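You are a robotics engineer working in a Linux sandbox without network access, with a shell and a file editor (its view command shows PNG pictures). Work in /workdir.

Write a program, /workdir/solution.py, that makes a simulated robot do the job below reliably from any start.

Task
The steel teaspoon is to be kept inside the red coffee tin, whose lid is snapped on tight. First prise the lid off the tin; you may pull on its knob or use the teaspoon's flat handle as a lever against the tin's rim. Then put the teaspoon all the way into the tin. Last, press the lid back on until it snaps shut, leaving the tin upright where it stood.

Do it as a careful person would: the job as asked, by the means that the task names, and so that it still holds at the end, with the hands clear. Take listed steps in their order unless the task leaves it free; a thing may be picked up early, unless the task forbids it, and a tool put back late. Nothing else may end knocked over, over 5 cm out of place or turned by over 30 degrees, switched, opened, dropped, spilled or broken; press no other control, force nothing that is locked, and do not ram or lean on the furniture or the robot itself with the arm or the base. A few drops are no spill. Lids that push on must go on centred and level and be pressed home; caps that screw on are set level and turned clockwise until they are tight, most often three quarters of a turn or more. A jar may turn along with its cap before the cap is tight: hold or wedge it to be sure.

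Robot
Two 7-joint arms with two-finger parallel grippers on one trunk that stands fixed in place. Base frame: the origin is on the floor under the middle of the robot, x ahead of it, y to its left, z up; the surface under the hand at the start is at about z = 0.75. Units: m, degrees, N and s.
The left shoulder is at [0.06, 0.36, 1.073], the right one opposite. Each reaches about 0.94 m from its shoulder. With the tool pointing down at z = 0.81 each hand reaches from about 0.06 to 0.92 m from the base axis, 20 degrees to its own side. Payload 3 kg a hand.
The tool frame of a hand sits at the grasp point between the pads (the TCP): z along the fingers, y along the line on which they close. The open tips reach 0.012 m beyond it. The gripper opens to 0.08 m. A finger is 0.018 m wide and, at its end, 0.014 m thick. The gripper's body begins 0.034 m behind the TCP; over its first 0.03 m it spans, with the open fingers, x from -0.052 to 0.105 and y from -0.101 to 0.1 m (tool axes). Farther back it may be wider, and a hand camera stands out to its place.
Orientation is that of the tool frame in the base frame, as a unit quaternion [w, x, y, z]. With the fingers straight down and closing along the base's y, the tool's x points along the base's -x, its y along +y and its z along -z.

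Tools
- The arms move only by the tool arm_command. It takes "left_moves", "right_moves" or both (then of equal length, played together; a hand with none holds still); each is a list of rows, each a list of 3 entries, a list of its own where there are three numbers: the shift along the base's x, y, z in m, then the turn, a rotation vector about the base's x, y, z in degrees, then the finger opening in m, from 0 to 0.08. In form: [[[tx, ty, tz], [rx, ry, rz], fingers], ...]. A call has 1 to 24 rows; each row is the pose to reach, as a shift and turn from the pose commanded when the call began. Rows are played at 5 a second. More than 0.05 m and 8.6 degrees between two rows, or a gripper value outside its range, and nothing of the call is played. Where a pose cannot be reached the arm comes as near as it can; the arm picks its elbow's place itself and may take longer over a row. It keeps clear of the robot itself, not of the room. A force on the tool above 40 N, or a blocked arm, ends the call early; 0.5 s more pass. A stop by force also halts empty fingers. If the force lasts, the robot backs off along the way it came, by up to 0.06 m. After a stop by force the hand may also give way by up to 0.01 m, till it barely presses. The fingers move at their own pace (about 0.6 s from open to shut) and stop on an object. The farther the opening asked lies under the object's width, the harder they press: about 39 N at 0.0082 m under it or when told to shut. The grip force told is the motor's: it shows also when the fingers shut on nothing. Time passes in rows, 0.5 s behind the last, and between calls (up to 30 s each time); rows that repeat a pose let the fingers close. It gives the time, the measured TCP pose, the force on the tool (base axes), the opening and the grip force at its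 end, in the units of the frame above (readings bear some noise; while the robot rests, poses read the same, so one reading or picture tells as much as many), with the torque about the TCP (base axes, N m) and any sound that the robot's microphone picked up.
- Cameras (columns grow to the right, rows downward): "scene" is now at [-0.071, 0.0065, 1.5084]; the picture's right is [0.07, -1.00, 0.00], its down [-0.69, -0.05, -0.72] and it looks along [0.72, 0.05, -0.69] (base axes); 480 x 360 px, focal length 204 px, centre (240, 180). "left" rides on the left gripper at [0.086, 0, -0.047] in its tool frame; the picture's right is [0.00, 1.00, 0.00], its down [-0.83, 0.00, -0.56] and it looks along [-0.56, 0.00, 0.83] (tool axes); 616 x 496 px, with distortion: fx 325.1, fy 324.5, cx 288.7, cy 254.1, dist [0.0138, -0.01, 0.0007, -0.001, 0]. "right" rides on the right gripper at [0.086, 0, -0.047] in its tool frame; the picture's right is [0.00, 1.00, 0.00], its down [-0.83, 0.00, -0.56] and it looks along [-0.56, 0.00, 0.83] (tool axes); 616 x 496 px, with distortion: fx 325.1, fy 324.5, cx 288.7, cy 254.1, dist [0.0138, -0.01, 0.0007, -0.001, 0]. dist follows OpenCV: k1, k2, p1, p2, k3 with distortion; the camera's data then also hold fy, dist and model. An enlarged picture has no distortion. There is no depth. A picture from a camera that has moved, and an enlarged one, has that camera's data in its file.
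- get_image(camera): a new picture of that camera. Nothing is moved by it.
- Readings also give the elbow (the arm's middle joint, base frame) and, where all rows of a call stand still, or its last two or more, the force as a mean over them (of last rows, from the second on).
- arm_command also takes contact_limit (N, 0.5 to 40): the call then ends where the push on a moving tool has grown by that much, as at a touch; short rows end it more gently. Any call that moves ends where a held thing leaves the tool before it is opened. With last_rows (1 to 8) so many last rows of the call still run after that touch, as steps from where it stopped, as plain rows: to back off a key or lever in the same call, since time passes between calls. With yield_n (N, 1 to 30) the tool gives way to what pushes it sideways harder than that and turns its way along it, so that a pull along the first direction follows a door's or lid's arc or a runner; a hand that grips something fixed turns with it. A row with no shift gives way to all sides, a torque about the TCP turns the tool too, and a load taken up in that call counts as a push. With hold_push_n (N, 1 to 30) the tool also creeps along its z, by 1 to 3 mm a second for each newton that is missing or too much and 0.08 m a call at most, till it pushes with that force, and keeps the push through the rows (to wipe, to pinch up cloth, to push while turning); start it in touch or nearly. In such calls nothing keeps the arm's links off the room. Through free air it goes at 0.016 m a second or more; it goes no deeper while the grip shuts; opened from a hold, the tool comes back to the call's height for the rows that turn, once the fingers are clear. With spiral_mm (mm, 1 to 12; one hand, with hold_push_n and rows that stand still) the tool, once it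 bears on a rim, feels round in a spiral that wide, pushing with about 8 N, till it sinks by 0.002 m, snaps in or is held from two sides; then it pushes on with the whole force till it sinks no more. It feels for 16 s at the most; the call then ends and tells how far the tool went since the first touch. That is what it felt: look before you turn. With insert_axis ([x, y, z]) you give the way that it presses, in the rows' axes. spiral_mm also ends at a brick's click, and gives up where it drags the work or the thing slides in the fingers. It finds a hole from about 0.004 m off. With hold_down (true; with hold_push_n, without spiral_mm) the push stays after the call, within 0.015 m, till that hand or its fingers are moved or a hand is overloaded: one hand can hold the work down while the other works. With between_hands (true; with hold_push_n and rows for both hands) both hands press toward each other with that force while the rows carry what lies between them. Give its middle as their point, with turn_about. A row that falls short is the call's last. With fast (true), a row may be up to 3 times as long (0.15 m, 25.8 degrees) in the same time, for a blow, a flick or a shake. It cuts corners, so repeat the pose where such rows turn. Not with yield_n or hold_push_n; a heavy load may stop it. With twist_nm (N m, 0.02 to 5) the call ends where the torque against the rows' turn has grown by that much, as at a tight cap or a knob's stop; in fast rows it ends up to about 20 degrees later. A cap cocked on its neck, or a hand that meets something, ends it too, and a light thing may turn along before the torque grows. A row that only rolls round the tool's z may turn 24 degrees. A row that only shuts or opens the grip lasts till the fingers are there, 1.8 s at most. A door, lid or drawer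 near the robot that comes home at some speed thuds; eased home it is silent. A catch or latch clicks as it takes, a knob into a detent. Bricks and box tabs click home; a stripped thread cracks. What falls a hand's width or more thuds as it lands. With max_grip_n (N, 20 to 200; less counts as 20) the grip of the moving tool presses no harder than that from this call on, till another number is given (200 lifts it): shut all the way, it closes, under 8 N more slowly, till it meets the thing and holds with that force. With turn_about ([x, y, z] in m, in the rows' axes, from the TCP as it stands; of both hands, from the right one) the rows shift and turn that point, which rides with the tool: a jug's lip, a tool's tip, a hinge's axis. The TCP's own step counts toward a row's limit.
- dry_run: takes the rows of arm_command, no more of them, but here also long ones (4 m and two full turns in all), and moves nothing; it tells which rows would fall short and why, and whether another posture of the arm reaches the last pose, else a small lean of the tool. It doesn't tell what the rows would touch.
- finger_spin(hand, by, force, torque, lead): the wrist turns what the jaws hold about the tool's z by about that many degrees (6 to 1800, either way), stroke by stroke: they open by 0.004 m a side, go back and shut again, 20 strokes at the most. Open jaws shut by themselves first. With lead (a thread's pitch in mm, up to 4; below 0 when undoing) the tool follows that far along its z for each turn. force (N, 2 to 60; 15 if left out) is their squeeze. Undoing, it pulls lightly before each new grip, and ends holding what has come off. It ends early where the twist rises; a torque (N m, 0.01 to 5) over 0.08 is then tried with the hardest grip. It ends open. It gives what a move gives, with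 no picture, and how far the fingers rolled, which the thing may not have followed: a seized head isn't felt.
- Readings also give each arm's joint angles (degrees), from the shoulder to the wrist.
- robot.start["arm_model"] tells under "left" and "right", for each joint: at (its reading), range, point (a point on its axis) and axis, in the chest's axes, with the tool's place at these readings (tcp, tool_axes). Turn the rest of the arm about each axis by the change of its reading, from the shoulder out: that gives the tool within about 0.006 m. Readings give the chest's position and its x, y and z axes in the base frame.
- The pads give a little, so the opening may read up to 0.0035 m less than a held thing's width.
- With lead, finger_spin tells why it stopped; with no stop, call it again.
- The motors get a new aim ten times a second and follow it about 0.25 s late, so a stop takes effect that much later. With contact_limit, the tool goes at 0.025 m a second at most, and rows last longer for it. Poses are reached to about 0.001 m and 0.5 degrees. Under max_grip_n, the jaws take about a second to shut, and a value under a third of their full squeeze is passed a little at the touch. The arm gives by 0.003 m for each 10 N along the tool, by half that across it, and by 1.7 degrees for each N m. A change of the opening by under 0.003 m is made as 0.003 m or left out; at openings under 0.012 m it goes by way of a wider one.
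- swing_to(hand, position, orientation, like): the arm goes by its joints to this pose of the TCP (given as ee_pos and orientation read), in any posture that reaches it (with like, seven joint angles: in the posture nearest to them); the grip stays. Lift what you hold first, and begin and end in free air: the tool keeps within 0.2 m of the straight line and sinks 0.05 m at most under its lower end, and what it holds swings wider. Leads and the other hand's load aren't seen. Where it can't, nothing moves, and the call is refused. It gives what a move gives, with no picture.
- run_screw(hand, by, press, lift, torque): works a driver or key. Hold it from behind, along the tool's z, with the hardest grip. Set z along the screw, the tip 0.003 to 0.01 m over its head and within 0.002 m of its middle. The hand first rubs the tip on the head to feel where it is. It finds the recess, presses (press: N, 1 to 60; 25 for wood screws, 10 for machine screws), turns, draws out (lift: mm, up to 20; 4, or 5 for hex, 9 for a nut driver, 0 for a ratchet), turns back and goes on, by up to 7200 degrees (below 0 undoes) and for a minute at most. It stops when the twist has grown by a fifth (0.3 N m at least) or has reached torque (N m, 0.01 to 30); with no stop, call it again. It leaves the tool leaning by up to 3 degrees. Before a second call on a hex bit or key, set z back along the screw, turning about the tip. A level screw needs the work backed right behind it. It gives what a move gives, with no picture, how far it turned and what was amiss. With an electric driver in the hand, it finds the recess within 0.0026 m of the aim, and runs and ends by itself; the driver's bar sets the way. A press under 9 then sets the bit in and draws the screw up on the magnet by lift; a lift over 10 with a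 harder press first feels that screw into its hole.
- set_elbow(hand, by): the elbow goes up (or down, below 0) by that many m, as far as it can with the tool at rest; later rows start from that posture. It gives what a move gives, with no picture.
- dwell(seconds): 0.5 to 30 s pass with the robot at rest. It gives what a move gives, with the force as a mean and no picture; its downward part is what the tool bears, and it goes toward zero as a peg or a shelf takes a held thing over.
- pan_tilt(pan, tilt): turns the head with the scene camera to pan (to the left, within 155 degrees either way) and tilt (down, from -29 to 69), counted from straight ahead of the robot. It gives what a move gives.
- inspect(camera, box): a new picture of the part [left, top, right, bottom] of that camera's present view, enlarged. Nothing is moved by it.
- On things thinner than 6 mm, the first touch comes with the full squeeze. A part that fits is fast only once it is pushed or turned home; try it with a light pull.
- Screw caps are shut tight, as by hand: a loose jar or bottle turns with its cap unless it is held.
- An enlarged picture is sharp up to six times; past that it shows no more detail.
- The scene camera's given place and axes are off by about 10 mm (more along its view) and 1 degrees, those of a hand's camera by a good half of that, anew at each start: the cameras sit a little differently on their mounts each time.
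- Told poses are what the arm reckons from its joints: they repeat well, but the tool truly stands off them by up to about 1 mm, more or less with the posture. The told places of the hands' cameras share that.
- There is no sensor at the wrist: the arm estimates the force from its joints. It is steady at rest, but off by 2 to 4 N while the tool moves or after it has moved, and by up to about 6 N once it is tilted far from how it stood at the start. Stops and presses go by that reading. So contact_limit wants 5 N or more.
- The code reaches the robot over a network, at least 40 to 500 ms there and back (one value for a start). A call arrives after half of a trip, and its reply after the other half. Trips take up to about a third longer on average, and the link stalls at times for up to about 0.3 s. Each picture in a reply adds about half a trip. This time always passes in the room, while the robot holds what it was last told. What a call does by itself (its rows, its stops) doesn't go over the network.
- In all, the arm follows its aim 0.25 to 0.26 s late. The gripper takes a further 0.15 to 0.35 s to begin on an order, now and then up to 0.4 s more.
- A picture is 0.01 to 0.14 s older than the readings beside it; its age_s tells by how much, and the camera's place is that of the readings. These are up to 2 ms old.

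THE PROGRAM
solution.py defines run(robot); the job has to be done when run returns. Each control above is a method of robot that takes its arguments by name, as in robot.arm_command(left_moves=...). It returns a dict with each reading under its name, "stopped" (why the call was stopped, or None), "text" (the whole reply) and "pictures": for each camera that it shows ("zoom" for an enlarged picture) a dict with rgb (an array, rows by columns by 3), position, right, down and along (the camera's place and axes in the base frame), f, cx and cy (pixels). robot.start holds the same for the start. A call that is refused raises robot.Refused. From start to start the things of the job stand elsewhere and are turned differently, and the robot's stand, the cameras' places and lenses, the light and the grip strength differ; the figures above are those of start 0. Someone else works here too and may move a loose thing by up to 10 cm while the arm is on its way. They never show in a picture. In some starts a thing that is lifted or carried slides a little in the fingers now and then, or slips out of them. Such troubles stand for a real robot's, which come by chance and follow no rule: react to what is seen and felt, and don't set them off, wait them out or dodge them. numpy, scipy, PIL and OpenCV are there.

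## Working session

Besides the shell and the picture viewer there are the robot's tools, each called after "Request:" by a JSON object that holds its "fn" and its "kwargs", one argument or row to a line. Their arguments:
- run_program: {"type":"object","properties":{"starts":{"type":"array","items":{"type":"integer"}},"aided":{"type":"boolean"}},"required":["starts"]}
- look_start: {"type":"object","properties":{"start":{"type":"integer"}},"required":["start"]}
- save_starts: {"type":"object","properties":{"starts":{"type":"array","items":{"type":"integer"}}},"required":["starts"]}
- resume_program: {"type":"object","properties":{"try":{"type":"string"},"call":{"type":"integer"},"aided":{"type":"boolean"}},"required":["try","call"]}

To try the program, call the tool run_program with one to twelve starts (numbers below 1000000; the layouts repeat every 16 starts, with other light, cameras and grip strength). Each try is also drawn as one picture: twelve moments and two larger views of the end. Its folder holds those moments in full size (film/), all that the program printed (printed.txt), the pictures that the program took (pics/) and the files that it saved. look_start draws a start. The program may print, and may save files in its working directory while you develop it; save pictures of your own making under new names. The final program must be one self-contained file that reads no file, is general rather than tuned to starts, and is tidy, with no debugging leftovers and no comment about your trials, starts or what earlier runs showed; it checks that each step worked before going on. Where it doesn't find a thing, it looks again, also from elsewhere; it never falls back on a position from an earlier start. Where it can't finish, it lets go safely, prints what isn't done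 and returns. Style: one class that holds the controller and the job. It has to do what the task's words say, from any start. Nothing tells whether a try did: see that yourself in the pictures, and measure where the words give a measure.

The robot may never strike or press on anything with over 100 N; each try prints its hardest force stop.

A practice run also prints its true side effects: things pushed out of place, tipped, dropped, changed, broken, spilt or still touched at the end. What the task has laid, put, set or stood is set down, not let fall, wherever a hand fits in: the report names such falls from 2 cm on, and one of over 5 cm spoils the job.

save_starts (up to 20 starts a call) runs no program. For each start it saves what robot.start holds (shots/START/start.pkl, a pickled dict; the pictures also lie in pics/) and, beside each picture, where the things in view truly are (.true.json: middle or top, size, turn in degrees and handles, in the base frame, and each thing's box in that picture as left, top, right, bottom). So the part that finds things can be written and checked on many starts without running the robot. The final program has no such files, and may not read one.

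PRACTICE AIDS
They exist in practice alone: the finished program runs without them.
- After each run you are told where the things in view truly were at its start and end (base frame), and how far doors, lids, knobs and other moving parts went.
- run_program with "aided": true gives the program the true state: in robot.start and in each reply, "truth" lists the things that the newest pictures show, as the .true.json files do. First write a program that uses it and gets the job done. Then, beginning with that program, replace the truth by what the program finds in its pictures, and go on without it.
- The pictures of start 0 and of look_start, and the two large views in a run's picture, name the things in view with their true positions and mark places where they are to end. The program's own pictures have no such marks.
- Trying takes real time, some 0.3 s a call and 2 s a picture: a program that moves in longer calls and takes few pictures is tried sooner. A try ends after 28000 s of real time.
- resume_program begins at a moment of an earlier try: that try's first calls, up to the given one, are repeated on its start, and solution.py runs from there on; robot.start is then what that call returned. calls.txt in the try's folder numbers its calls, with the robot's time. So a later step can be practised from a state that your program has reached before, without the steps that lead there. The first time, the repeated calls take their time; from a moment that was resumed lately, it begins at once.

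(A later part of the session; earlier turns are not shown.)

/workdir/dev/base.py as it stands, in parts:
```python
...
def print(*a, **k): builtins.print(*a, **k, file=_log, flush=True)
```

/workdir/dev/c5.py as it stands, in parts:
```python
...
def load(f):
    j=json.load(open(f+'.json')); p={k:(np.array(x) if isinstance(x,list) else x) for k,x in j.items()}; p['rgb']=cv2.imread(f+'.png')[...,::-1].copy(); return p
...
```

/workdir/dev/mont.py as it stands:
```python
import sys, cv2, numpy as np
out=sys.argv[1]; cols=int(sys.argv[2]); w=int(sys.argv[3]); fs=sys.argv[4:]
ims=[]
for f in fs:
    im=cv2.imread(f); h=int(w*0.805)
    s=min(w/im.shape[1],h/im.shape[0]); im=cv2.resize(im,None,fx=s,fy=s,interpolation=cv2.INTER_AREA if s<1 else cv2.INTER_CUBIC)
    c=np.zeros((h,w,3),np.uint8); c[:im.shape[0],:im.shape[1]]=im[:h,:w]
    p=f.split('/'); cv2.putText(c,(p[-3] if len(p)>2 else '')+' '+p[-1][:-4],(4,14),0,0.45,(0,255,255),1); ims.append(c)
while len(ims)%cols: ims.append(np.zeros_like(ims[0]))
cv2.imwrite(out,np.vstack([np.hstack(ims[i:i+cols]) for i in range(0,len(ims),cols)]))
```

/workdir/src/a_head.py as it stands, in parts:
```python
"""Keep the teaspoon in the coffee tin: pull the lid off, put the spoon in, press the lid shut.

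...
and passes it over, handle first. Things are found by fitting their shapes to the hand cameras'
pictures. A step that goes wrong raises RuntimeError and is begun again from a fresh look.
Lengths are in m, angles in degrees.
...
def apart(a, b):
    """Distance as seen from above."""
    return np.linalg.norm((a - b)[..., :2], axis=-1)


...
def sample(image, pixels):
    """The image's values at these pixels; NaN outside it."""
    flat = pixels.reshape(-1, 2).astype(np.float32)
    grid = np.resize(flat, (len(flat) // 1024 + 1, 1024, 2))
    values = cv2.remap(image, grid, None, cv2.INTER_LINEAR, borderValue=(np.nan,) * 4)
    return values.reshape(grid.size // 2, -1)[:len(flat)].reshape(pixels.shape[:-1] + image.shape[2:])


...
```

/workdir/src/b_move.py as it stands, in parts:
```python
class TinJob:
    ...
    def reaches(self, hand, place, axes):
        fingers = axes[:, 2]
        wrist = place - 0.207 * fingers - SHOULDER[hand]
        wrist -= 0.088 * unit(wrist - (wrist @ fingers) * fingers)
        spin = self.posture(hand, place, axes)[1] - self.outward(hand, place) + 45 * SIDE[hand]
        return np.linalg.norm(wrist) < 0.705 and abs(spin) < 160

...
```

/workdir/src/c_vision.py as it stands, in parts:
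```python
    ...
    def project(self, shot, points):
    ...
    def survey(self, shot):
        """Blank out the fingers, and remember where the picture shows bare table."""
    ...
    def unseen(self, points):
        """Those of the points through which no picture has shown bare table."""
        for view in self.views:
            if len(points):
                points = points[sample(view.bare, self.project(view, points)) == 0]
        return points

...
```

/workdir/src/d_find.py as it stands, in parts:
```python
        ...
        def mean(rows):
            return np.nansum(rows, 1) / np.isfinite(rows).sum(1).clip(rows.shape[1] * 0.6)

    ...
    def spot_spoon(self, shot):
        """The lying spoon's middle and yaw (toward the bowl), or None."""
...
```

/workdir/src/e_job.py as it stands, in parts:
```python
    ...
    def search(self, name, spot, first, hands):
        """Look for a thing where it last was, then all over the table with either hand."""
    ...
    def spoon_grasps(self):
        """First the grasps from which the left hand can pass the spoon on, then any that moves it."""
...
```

```bash
cd /workdir && sed -n 1,60p runs/012_start19/log.txt | cut -c1-220; echo ------; sed -n 22,70p runs/012_start20/log.txt | cut -c1-220; echo -----;  sed -n 22,60p runs/012_start21/log.txt | cut -c1-220
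```

```text
prepare t=0 #0
     . shot 1 left #0 [0.4876 0.2258 1.1685] tin[0.687, -0.034, 0.817]/179/0 oon[0.638, 0.092, 0.757]/-22/0 lid[0.687, -0.034, 0.893]/179/0
     . shot 2 right #0 [ 0.4837 -0.1772  1.1745] tin[0.687, -0.034, 0.817]/179/0 oon[0.638, 0.092, 0.757]/-22/0 lid[0.687, -0.034, 0.893]/179/0
     . shot 3 left #2 [0.4793 0.3603 1.1229] tin[0.687, -0.034, 0.817]/179/0 oon[0.638, 0.092, 0.757]/-22/0 lid[0.687, -0.034, 0.893]/179/0
     . spoon 0.9798 [np.float64(0.76), np.float64(0.76), np.float64(0.97), np.float64(0.98), np.float64(0.98)]
     . shot 4 right #4 [ 0.4803 -0.3601  1.1228] tin[0.687, -0.034, 0.817]/179/0 oon[0.638, 0.092, 0.757]/-22/0 lid[0.687, -0.034, 0.893]/179/0
open_tin t=4 #4
   search t=4 #4 tin
        . shot 5 right #6 [ 0.6932 -0.111   1.091 ] tin[0.687, -0.034, 0.817]/179/0 oon[0.638, 0.092, 0.757]/-22/0 lid[0.687, -0.034, 0.893]/179/0
        . tin [ 0.6859 -0.0345  0.75  ] 0.9098
   take_lid t=7 #6
      approach t=7 #6 lid
           . shot 6 right #8 [ 0.6861 -0.0357  0.9872] tin[0.687, -0.034, 0.817]/179/0 oon[0.638, 0.092, 0.757]/-22/0 lid[0.687, -0.034, 0.893]/179/0
           . shot 7 right #11 [ 0.6861 -0.0343  0.9133] tin[0.687, -0.034, 0.817]/179/0 oon[0.638, 0.092, 0.757]/-22/0 lid[0.687, -0.034, 0.893]/179/0
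      grip t=12 #11 right lid 0.014 0.026
        . width 0.0198
        . #13 heard: pop
        . shot 8 right #14 [ 0.6864 -0.0345  0.9491] tin[0.687, -0.034, 0.817]/179/0 oon[0.638, 0.092, 0.757]/-22/0 lid[0.687, -0.034, 0.928]/179/0
        . #15 stopped in row 13 (right hand): the force on the tool changed by as much as was asked; the commanded pose now lies on the row's line, as far along as 
        . #16 heard: snap
        . !!! the tin came up with its lid ('left', array([0.4795, 0.3604, 1.1231]), 0.04) ('right', array([ 0.6864, -0.0341,  0.9149]), 0.0498)
withdraw t=23 #16
open_tin t=27 #18
   search t=27 #18 tin
        . shot 9 right #20 [ 0.6334 -0.0633  1.0909] tin[0.687, -0.034, 0.817]/179/0 oon[0.638, 0.092, 0.757]/-22/0 lid[0.687, -0.034, 0.894]/179/0
   take_lid t=30 #20
      approach t=30 #20 lid
           . shot 10 right #22 [ 0.6875 -0.0325  0.9885] tin[0.687, -0.034, 0.817]/179/0 oon[0.638, 0.092, 0.757]/-22/0 lid[0.687, -0.034, 0.894]/179/0
           . shot 11 right #25 [ 0.6877 -0.0329  0.9135] tin[0.687, -0.034, 0.817]/179/0 oon[0.638, 0.092, 0.757]/-22/0 lid[0.687, -0.034, 0.894]/179/0
      grip t=35 #25 right lid 0.014 0.026
        . width 0.0198
        . #27 heard: pop
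        . shot 12 right #28 [ 0.688  -0.0332  0.9487] tin[0.687, -0.034, 0.817]/179/0 oon[0.638, 0.092, 0.757]/-22/0 lid[0.687, -0.034, 0.929]/179/0
   set_down t=39 #28 right
        . #31 stopped in row 9 (right hand): the force on the tool changed by as much as was asked; the commanded pose now lies on the row's line, as far along as t
     . shot 13 right #34 [ 0.5596 -0.2391  0.8617] tin[0.687, -0.034, 0.817]/179/0 oon[0.638, 0.092, 0.757]/-22/0 lid[0.56, -0.24, 0.772]/179/0
     . lid (array([ 0.5597, -0.24  ,  0.7498]), array([-0.005 , -0.0016,  1.    ])) 0.9629
  . EMPTY
  . shot 14 right #39 [ 0.6446 -0.0558  0.9844] tin[0.687, -0.034, 0.817]/179/0 oon[0.638, 0.092, 0.757]/-22/0 lid[0.56, -0.24, 0.772]/179/0
  . in tin 0.113 1.3054
stow_spoon t=59 #39
   take_spoon t=59 #39
      search t=59 #39 spoon
           . shot 15 left #43 [0.5825 0.114  1.0904] tin[0.687, -0.034, 0.817]/179/0 oon[0.638, 0.092, 0.757]/-22/0 lid[0.56, -0.24, 0.772]/179/0
           . spoon 0.9213 [np.float64(0.7), np.float64(0.9), np.float64(0.92), np.float64(0.92), np.float64(0.92)]
      approach t=68 #43 spoon
           . shot 16 left #47 [0.6355 0.0911 0.8392] tin[0.687, -0.034, 0.817]/179/0 oon[0.638, 0.092, 0.757]/-22/0 lid[0.56, -0.24, 0.772]/179/0
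           . spoon 0.9679 [np.float64(0.59), np.float64(0.64), np.float64(0.97), np.float64(0.97), np.float64(0.97)]
           . shot 17 left #50 [0.6391 0.0913 0.7642] tin[0.687, -0.034, 0.817]/179/0 oon[0.638, 0.092, 0.757]/-22/0 lid[0.56, -0.24, 0.772]/179/0
           . spoon 0.9846 [np.float64(0.67), np.float64(0.85), np.float64(0.91), np.float64(0.98), np.float64(0.98)]
      grip t=81 #50 left spoon 0.0006 0.012
        . width 0.005
   pass_spoon t=85 #52
        . pass [0.58 0.1  0.85]
      grip t=99 #58 right spoon 0.0006 0.012
        . width 0.0026
   lower_spoon t=110 #63
        . shot 18 right #66 [ 0.6474 -0.0544  1.0413] tin[0.687, -0.034, 0.817]/179/0 oon[0.663, -0.04, 0.987]/27/89 lid[0.56, -0.24, 0.772]/179/0
        . #69 stopped in row 12 (right hand): the force on the tool changed by as much as was asked; the commanded pose now lies on the row's line, as far along as 
        . let go [0.0003 0.0006 0.0033]
------
     . lid (array([ 0.6599, -0.321 ,  0.75  ]), array([-0.0111, -0.002 ,  0.9999])) 0.945
  . EMPTY
  . shot 10 right #25 [ 0.731  -0.1327  0.9847] tin[0.776, -0.119, 0.817]/176/0 oon[0.591, 0.087, 0.757]/78/0 lid[0.659, -0.321, 0.772]/175/0
  . in tin 0.2057 1.2824
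stow_spoon t=39 #25
   take_spoon t=39 #25
      search t=39 #25 spoon
           . shot 11 left #29 [0.5383 0.1137 1.0905] tin[0.776, -0.119, 0.817]/176/0 oon[0.591, 0.087, 0.757]/78/0 lid[0.659, -0.321, 0.772]/175/0
           . spoon 0.8832 [np.float64(0.56), np.float64(0.88), np.float64(0.88), np.float64(0.88), np.float64(0.88)]
      approach t=48 #29 spoon
           . shot 12 left #32 [0.5918 0.0843 0.8384] tin[0.776, -0.119, 0.817]/176/0 oon[0.591, 0.087, 0.757]/78/0 lid[0.659, -0.321, 0.772]/175/0
           . spoon 0.9628 [np.float64(0.56), np.float64(0.57), np.float64(0.93), np.float64(0.93), np.float64(0.96)]
           . shot 13 left #35 [0.5904 0.0879 0.7623] tin[0.776, -0.119, 0.817]/176/0 oon[0.591, 0.087, 0.757]/78/0 lid[0.659, -0.321, 0.772]/175/0
           . spoon 0.9998 [np.float64(0.44), np.float64(0.87), np.float64(0.98), np.float64(1.0), np.float64(1.0)]
      grip t=58 #35 left spoon 0.0006 0.012
        . width 0.005
        . !!! the spoon slipped out of the left hand ('left', array([0.5897, 0.0879, 0.812 ]), 0.0) ('right', array([ 0.4801, -0.3609,  1.1226]), 0.0395)
withdraw t=62 #37
     . #38 stopped in row 1 (left hand): the held thing left the tool; the commanded pose is now the measured one
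stow_spoon t=68 #40
     . shot 14 right #44 [ 0.7313 -0.1331  0.9848] tin[0.776, -0.119, 0.817]/176/0 oon[0.583, 0.053, 0.757]/77/5 lid[0.659, -0.321, 0.772]/175/0
     . in tin 0.2062 1.192
close_tin t=76 #44
   search t=76 #44 tin
        . shot 15 right #47 [ 0.7036 -0.1429  1.0888] tin[0.776, -0.119, 0.817]/176/0 oon[0.583, 0.053, 0.757]/77/5 lid[0.659, -0.321, 0.772]/175/0
   search t=83 #47 lid
        . shot 16 right #49 [ 0.5998 -0.3253  1.0903] tin[0.776, -0.119, 0.817]/176/0 oon[0.583, 0.053, 0.757]/77/5 lid[0.659, -0.321, 0.772]/175/0
        . lid (array([ 0.6605, -0.3219,  0.7502]), array([-0.0039, -0.0059,  1.    ])) 0.9053
   take_lid t=85 #49
      approach t=85 #49 lid
           . shot 17 right #52 [ 0.66   -0.322   0.8672] tin[0.776, -0.119, 0.817]/176/0 oon[0.583, 0.053, 0.757]/77/5 lid[0.659, -0.321, 0.772]/175/0
           . lid (array([ 0.6595, -0.321 ,  0.7503]), array([-0.0032,  0.0004,  1.    ])) 0.9442
           . shot 18 right #55 [ 0.6594 -0.321   0.7934] tin[0.776, -0.119, 0.817]/176/0 oon[0.583, 0.053, 0.757]/77/5 lid[0.659, -0.321, 0.772]/175/0
           . lid (array([ 0.6599, -0.3208,  0.75  ]), array([0.0026, 0.0068, 1.    ])) 0.9227
      grip t=93 #55 right lid 0.014 0.026
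        . width 0.0197
        . shot 19 right #58 [ 0.6591 -0.3214  0.8284] tin[0.776, -0.119, 0.817]/176/0 oon[0.583, 0.053, 0.757]/77/5 lid[0.659, -0.322, 0.807]/175/0
   seat_lid t=97 #58
        . shot 20 right #62 [ 0.7766 -0.1201  0.9522] tin[0.776, -0.119, 0.817]/176/0 oon[0.583, 0.053, 0.757]/77/5 lid[0.777, -0.12, 0.931]/-170/1
        . seat [  1.2316  -0.7362 158.7247] [-0.6331 -0.3077 57.2915]
        . shot 21 right #64 [ 0.7758 -0.1194  0.9408] tin[0.776, -0.119, 0.817]/176/0 oon[0.583, 0.053, 0.757]/77/5 lid[0.776, -0.12, 0.919]/-170/0
        . seat [ -0.0642  -0.2801 147.5629] [-0.1165  0.1216 57.2955]
        . #66 stopped in row 10 (right hand): the force on the tool changed by as much as was asked; the commanded pose now lies on the row's line, as far along as 
        . pressed [  0.2536   0.2    120.6613] False
        . #67 heard: snap
   press_lid t=110 #67 15
        . #71 stopped in row 9 (right hand): the force on the tool changed by as much as was asked; the commanded pose now lies on the row's line, as far along as t
        . press [ 0.2821  0.2478 -0.2   ] True
   search t=119 #72 tin
-----
     . lid (array([ 0.74  , -0.2399,  0.7508]), array([0.0216, 0.0019, 0.9998])) 0.9372
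  . EMPTY
  . shot 10 right #25 [ 0.8106 -0.0514  0.9845] tin[0.857, -0.034, 0.817]/-65/0 oon[0.558, 0.044, 0.757]/-100/0 lid[0.741, -0.241, 0.772]/-65/0
  . in tin 0.0 1.4595
stow_spoon t=40 #25
   take_spoon t=40 #25
      search t=40 #25 spoon
           . shot 11 left #29 [0.5116 0.0788 1.0901] tin[0.857, -0.034, 0.817]/-65/0 oon[0.558, 0.044, 0.757]/-100/0 lid[0.741, -0.241, 0.772]/-65/0
           . spoon 0.9866 [np.float64(0.66), np.float64(0.98), np.float64(0.98), np.float64(0.99), np.float64(0.99)]
      approach t=50 #29 spoon
           . shot 12 left #32 [0.562  0.0442 0.8383] tin[0.857, -0.034, 0.817]/-65/0 oon[0.558, 0.044, 0.757]/-100/0 lid[0.741, -0.241, 0.772]/-65/0
           . spoon 0.9938 [np.float64(0.47), np.float64(0.6), np.float64(0.64), np.float64(0.99), np.float64(0.99)]
           . shot 13 left #35 [0.5589 0.0441 0.7628] tin[0.857, -0.034, 0.817]/-65/0 oon[0.558, 0.044, 0.757]/-100/0 lid[0.741, -0.241, 0.772]/-65/0
           . spoon 0.7414 [np.float64(0.4), np.float64(0.41), np.float64(0.48), np.float64(0.74), np.float64(0.74)]
           . !!! the spoon is not where it was ('left', array([0.5589, 0.0441, 0.7628]), 0.0301) ('right', array([ 0.4804, -0.3604,  1.1228]), 0.0403)
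withdraw t=61 #35
  . EMPTY
  . shot 14 right #41 [ 0.8113 -0.0523  0.985 ] tin[0.857, -0.034, 0.817]/-65/0 oon[0.558, 0.044, 0.757]/-100/0 lid[0.741, -0.241, 0.772]/-65/0
  . in tin 0.0 1.5065
stow_spoon t=76 #41
   take_spoon t=76 #41
      search t=76 #41 spoon
           . shot 15 left #45 [0.5074 0.0769 1.0902] tin[0.857, -0.034, 0.817]/-65/0 oon[0.558, 0.044, 0.757]/-100/0 lid[0.741, -0.241, 0.772]/-65/0
           . spoon 0.986 [np.float64(0.65), np.float64(0.99), np.float64(0.99), np.float64(0.99), np.float64(0.99)]
      approach t=86 #45 spoon
           . shot 16 left #48 [0.5628 0.043  0.8387] tin[0.857, -0.034, 0.817]/-65/0 oon[0.558, 0.044, 0.757]/-100/0 lid[0.741, -0.241, 0.772]/-65/0
           . spoon 0.9919 [np.float64(0.6), np.float64(0.64), np.float64(0.98), np.float64(0.99), np.float64(0.99)]
           . shot 17 left #51 [0.5583 0.0442 0.7631] tin[0.857, -0.034, 0.817]/-65/0 oon[0.558, 0.044, 0.757]/-100/0 lid[0.741, -0.241, 0.772]/-65/0
           . spoon 0.7533 [np.float64(0.38), np.float64(0.4), np.float64(0.49), np.float64(0.75), np.float64(0.75)]
      grip t=97 #51 left spoon 0.0006 0.012
        . width 0.0049
   pass_spoon t=102 #53
        . pass [0.58 0.1  0.85]
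      grip t=118 #60 right spoon 0.0006 0.012
        . width 0.0021
   lower_spoon t=131 #65
        . shot 18 right #68 [ 0.8153 -0.0504  1.0419] tin[0.857, -0.034, 0.817]/-65/0 oon[0.832, -0.039, 0.987]/22/89 lid[0.741, -0.241, 0.772]/-65/0
        . #71 stopped in row 11 (right hand): the force on the tool changed by as much as was asked; the commanded pose now lies on the row's line, as far along as 
        . let go [0.0005 0.0003 0.0042]
```

```bash
cd /workdir && python3 dev/mont.py my/m.png 3 500 runs/012_start18/s012.png runs/012_start18/s013.png runs/012_start21/s013.png runs/012_start19/s008.png runs/012_start19/s012.png runs/012_start20/s013.png
```

```text
(no output)
```

View /workdir/my/m.png

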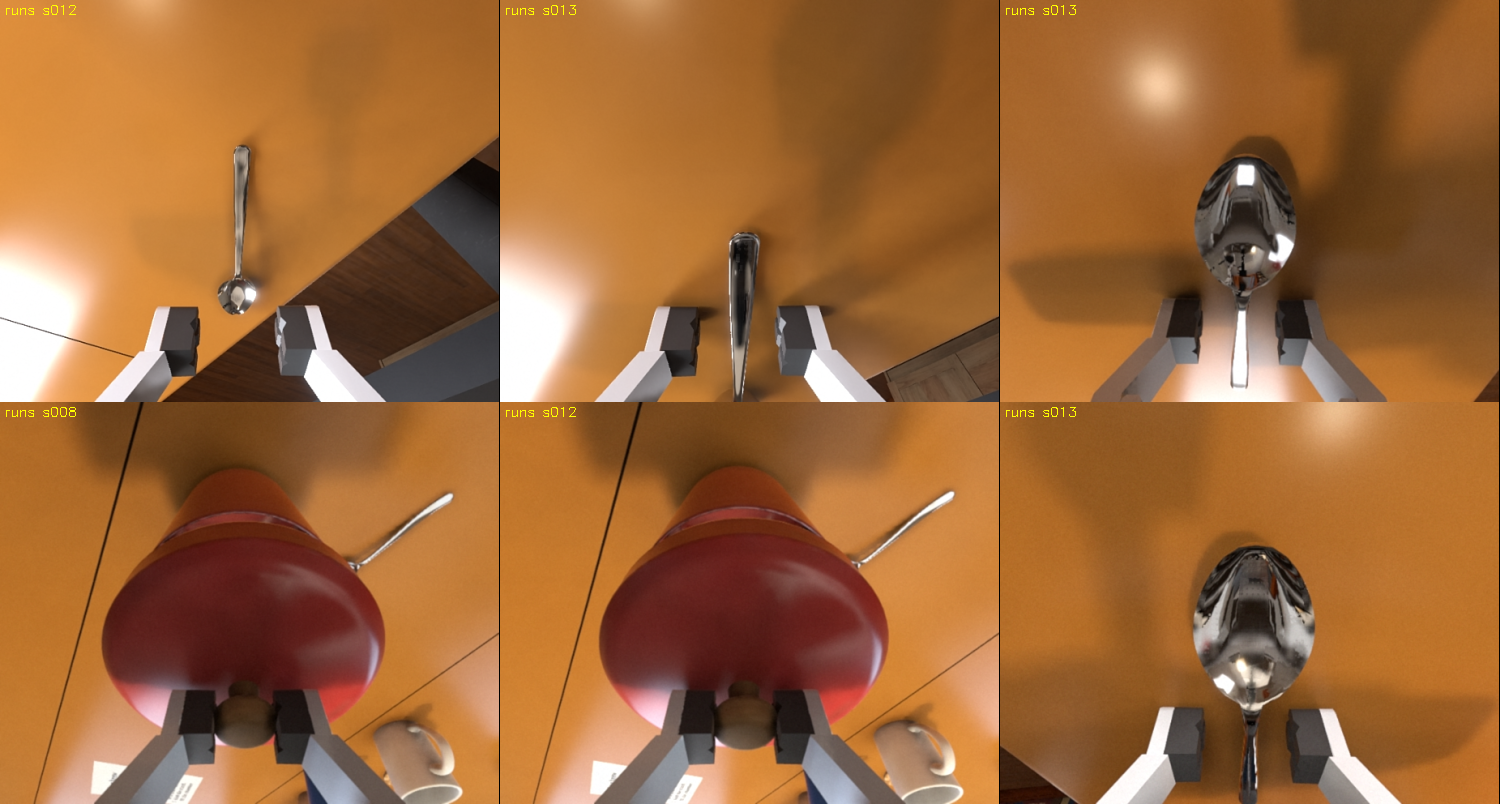

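```bash
cd /workdir && cat > dev/off.py <<'EOF'
"offline helpers"
import sys, pickle, json, glob, time, re
import numpy as np, cv2
np.set_printoptions(precision=4, suppress=True, linewidth=170)
from scipy.spatial.transform import Rotation as Rot
def build():
    src = ''.join(open(f).read() for f in sorted(glob.glob('/workdir/src/*.py')))
    import types; m = types.ModuleType('sol'); exec(compile(src, 'sol', 'exec'), m.__dict__); return m
M = build()
class Off(M.TinJob):
    def __init__(s):
        class R: start = {'left_grip_width': .08, 'right_grip_width': .08}
        super().__init__(R)
    def note(s, *a): s.noted = a
    def develop(s, h, pic):
        sh = super().develop(h, pic); sh.rgb = pic['rgb']; return sh
    def shot(s, f, survey=True):
        r = pickle.load(open(f[:-4] + '.pkl', 'rb')); s.reading = r['read']; vars(s).update(r['state'])
        sh = s.develop(r['cam'], dict(r['pic'], rgb=cv2.imread(f[:-4] + '.png')[..., ::-1])); sh.truth = r['truth']
        return s.survey(sh) if survey else sh
    def replay(s, run, upto):
        s.views = []
        for n in range(1, upto + 1):
            mount = pickle.load(open(f'{run}/s{upto:03d}.pkl', 'rb'))['state']['mount']
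            sh = s.shot(f'{run}/s{n:03d}.png', False); s.mount = mount; s.survey(sh)
        return sh
    def rec(s, f):
        r = pickle.load(open(f, 'rb')); s.reading = r['read']; sh = s.develop(r['cam'], r['pic']); sh.truth = r['truth']; return sh
    def start(s, n, h):
        S = pickle.load(open(f'/workdir/shots/{n}/start.pkl', 'rb')); s.reading = S; sh = s.develop(h, S['pictures'][h])
        sh.truth = {o['name']: o for o in json.load(open(f'/workdir/shots/{n}/pics/000_scene.true.json'))['things']}; return sh
def before(pattern, word):
    "shots whose log entry is followed by a note beginning with word"
    out = []
    for log in sorted(glob.glob(f'/workdir/runs/{pattern}/log.txt')):
        n = None
        for l in open(log):
            m = re.search(r'\. shot (\d+)', l)
            if m: n = int(m[1])
            elif re.search(r'\. ' + word, l) and n: out.append(log[:-7] + f's{n:03d}.png'); n = None
    return out
def bgr(sh): return sh.rgb[..., ::-1].clip(0, 255).astype(np.uint8).copy()
def dots(im, uv, col=(0, 255, 0)):
    for u in uv.reshape(-1, 2):
        if np.abs(u).max() < 3000: cv2.circle(im, (int(round(u[0])), int(round(u[1]))), 1, col, -1)
def label(im, t): cv2.putText(im, t, (3, 14), 0, 0.45, (0, 255, 255), 1); return im
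def mont(ims, cols, w=None, out='/workdir/my/m.png'):
    if w: ims = [cv2.resize(i, (w, int(i.shape[0] * w / i.shape[1])), interpolation=cv2.INTER_AREA) for i in ims]
    ims = list(ims)
    while len(ims) % cols: ims.append(np.zeros_like(ims[0]))
    cv2.imwrite(out, np.vstack([np.hstack(ims[i:i + cols]) for i in range(0, len(ims), cols)]))
EOF
cat > dev/t6.py <<'EOF'
from off import *
J = Off(); ims = []
fs = [f for f in before('01[12]_*', 'in tin') if not ('start18' in f and f[-7:-4] > '010')]
for f in fs:
    sh = J.shot(f); u = J.project(sh, J.tin + 0.07 * M.UP).astype(int)
    im = bgr(sh)[u[1] - 110:u[1] + 110, u[0] - 110:u[0] + 110].copy()
    ims.append(label(im, f.split('/')[-2][4:] + ' ' + f[-7:-4]))
mont(ims, 6)
EOF
cd dev && python3 t6.py
```

```text
(no output)
```

View /workdir/my/m.png

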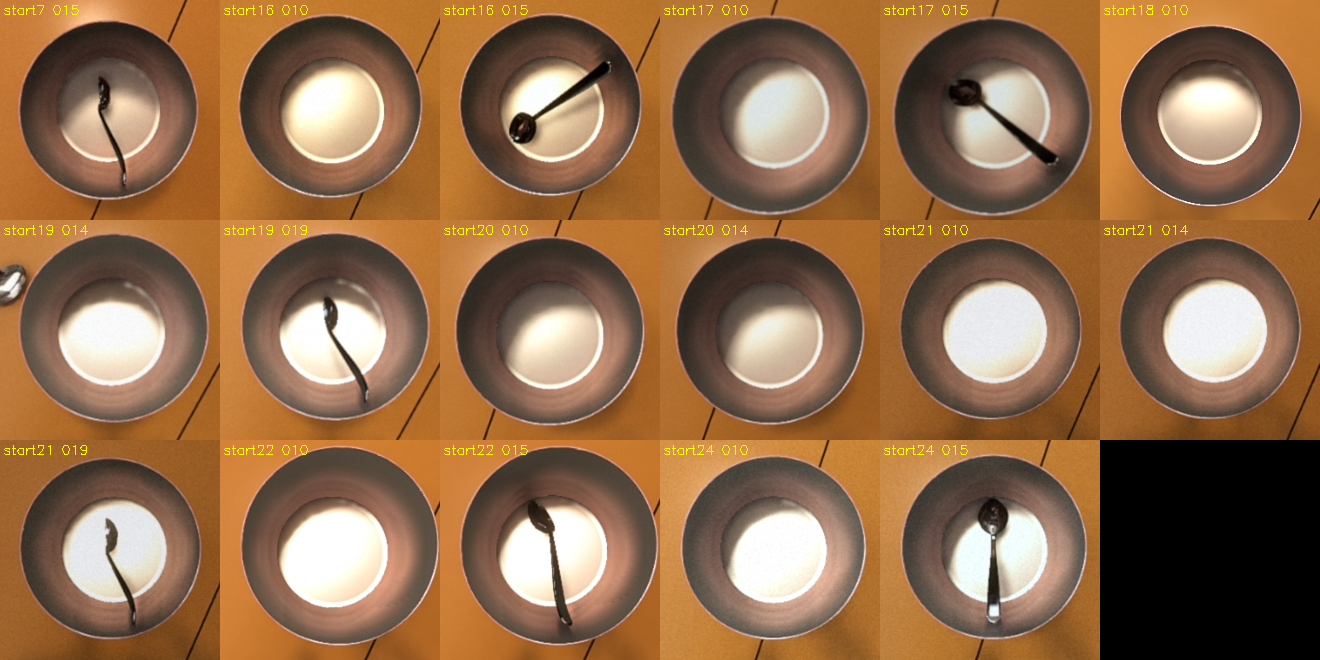

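```bash
cd /workdir/dev && cat > t7.py <<'EOF'
from off import *
from itertools import product
J = Off()
fs = [f for f in before('01[12]_*', 'in tin') if not ('start18' in f and f[-7:-4] > '010')]
for f in fs:
    sh = J.shot(f)
    spots = np.array(list(product(np.arange(-0.044, 0.045, 0.001), np.arange(-0.044, 0.045, 0.001), [0.002])))
    out = []
    for k in (15, 25):
        ratio = sh.light / cv2.morphologyEx(sh.light, cv2.MORPH_CLOSE, cv2.getStructuringElement(cv2.MORPH_ELLIPSE, (k, k)))
        v = M.sample(ratio, J.project(sh, J.tin + spots[M.apart(spots, 0) < 0.04]))
        out += [np.mean(v < t) for t in (0.8, 0.7, 0.6)]
    print(f.split('/')[-2:], sh.truth['teaspoon']['centre'][2] > 0.79, np.array(out))
# why was the left hand refused on start 18
sh = J.replay('/workdir/runs/012_start18', 11); J.spoon = J.spot_spoon(sh); print(J.spoon, J.lid)
for g in J.spoon_grasps()[:3]:
    hand, place, axes, opening, way = g
    body = place + M.HAND @ axes.T; low = body[body[:, 2] < M.TABLE + 0.11]; un = J.unseen(low)
    print(hand, place, J.reaches(hand, place, axes), len(low), len(un), un[:5])
ims = []
for n, v in zip(range(1, 12), J.views):
    im = cv2.imread(f'/workdir/runs/012_start18/s{n:03d}.png'); im[v.bare == 0] //= 2; dots(im, J.project(v, un)); ims.append(im)
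mont([ims[i] for i in (0, 2, 10, 4)], 2)
EOF
python3 t7.py
```

```text
['011_start7', 's015.png'] True [0.1258 0.1098 0.0929 0.1409 0.12   0.1015]
['012_start16', 's010.png'] False [0. 0. 0. 0. 0. 0.]
['012_start16', 's015.png'] True [0.1927 0.1798 0.1664 0.2173 0.1874 0.1748]
['012_start17', 's010.png'] False [0. 0. 0. 0. 0. 0.]
['012_start17', 's015.png'] True [0.1774 0.1605 0.1371 0.2011 0.1796 0.1591]
['012_start18', 's010.png'] False [0. 0. 0. 0. 0. 0.]
['012_start19', 's014.png'] False [0.     0.     0.     0.0016 0.     0.    ]
['012_start19', 's019.png'] True [0.124  0.1126 0.0997 0.1345 0.1152 0.1038]
['012_start20', 's010.png'] False [0. 0. 0. 0. 0. 0.]
['012_start20', 's014.png'] False [0. 0. 0. 0. 0. 0.]
['012_start21', 's010.png'] False [0. 0. 0. 0. 0. 0.]
['012_start21', 's014.png'] False [0. 0. 0. 0. 0. 0.]
['012_start21', 's019.png'] True [0.1138 0.0993 0.0867 0.1182 0.1023 0.0887]
['012_start22', 's010.png'] False [0. 0. 0. 0. 0. 0.]
['012_start22', 's015.png'] True [0.129  0.0989 0.0789 0.1634 0.1507 0.1377]
['012_start24', 's010.png'] False [0. 0. 0. 0. 0. 0.]
['012_start24', 's015.png'] True [0.1862 0.1585 0.1294 0.2264 0.183  0.1557]
(array([0.5599, 0.119 , 0.75  ]), np.float64(124.5)) (array([ 0.6608, -0.1996,  0.7504]), array([-0.0185, -0.0091,  0.9998]))
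left [0.5599 0.119  0.7632] True 320 10 [[0.4682 0.0688 0.8137]
 [0.4682 0.0688 0.7972]
 [0.4561 0.0864 0.8467]
 [0.4561 0.0864 0.8302]
 [0.4561 0.0864 0.8137]]
left [0.5599 0.119  0.7632] True 320 9 [[0.4608 0.074  0.8467]
 [0.4608 0.074  0.8302]
 [0.4608 0.074  0.8137]
 [0.4608 0.074  0.7972]
 [0.5234 0.1744 0.8279]]
left [0.5599 0.119  0.7632] True 320 13 [[0.4726 0.0615 0.7972]
 [0.4628 0.0804 0.8302]
 [0.4628 0.0804 0.8137]
 [0.4628 0.0804 0.7972]
 [0.4529 0.0993 0.8467]]
```

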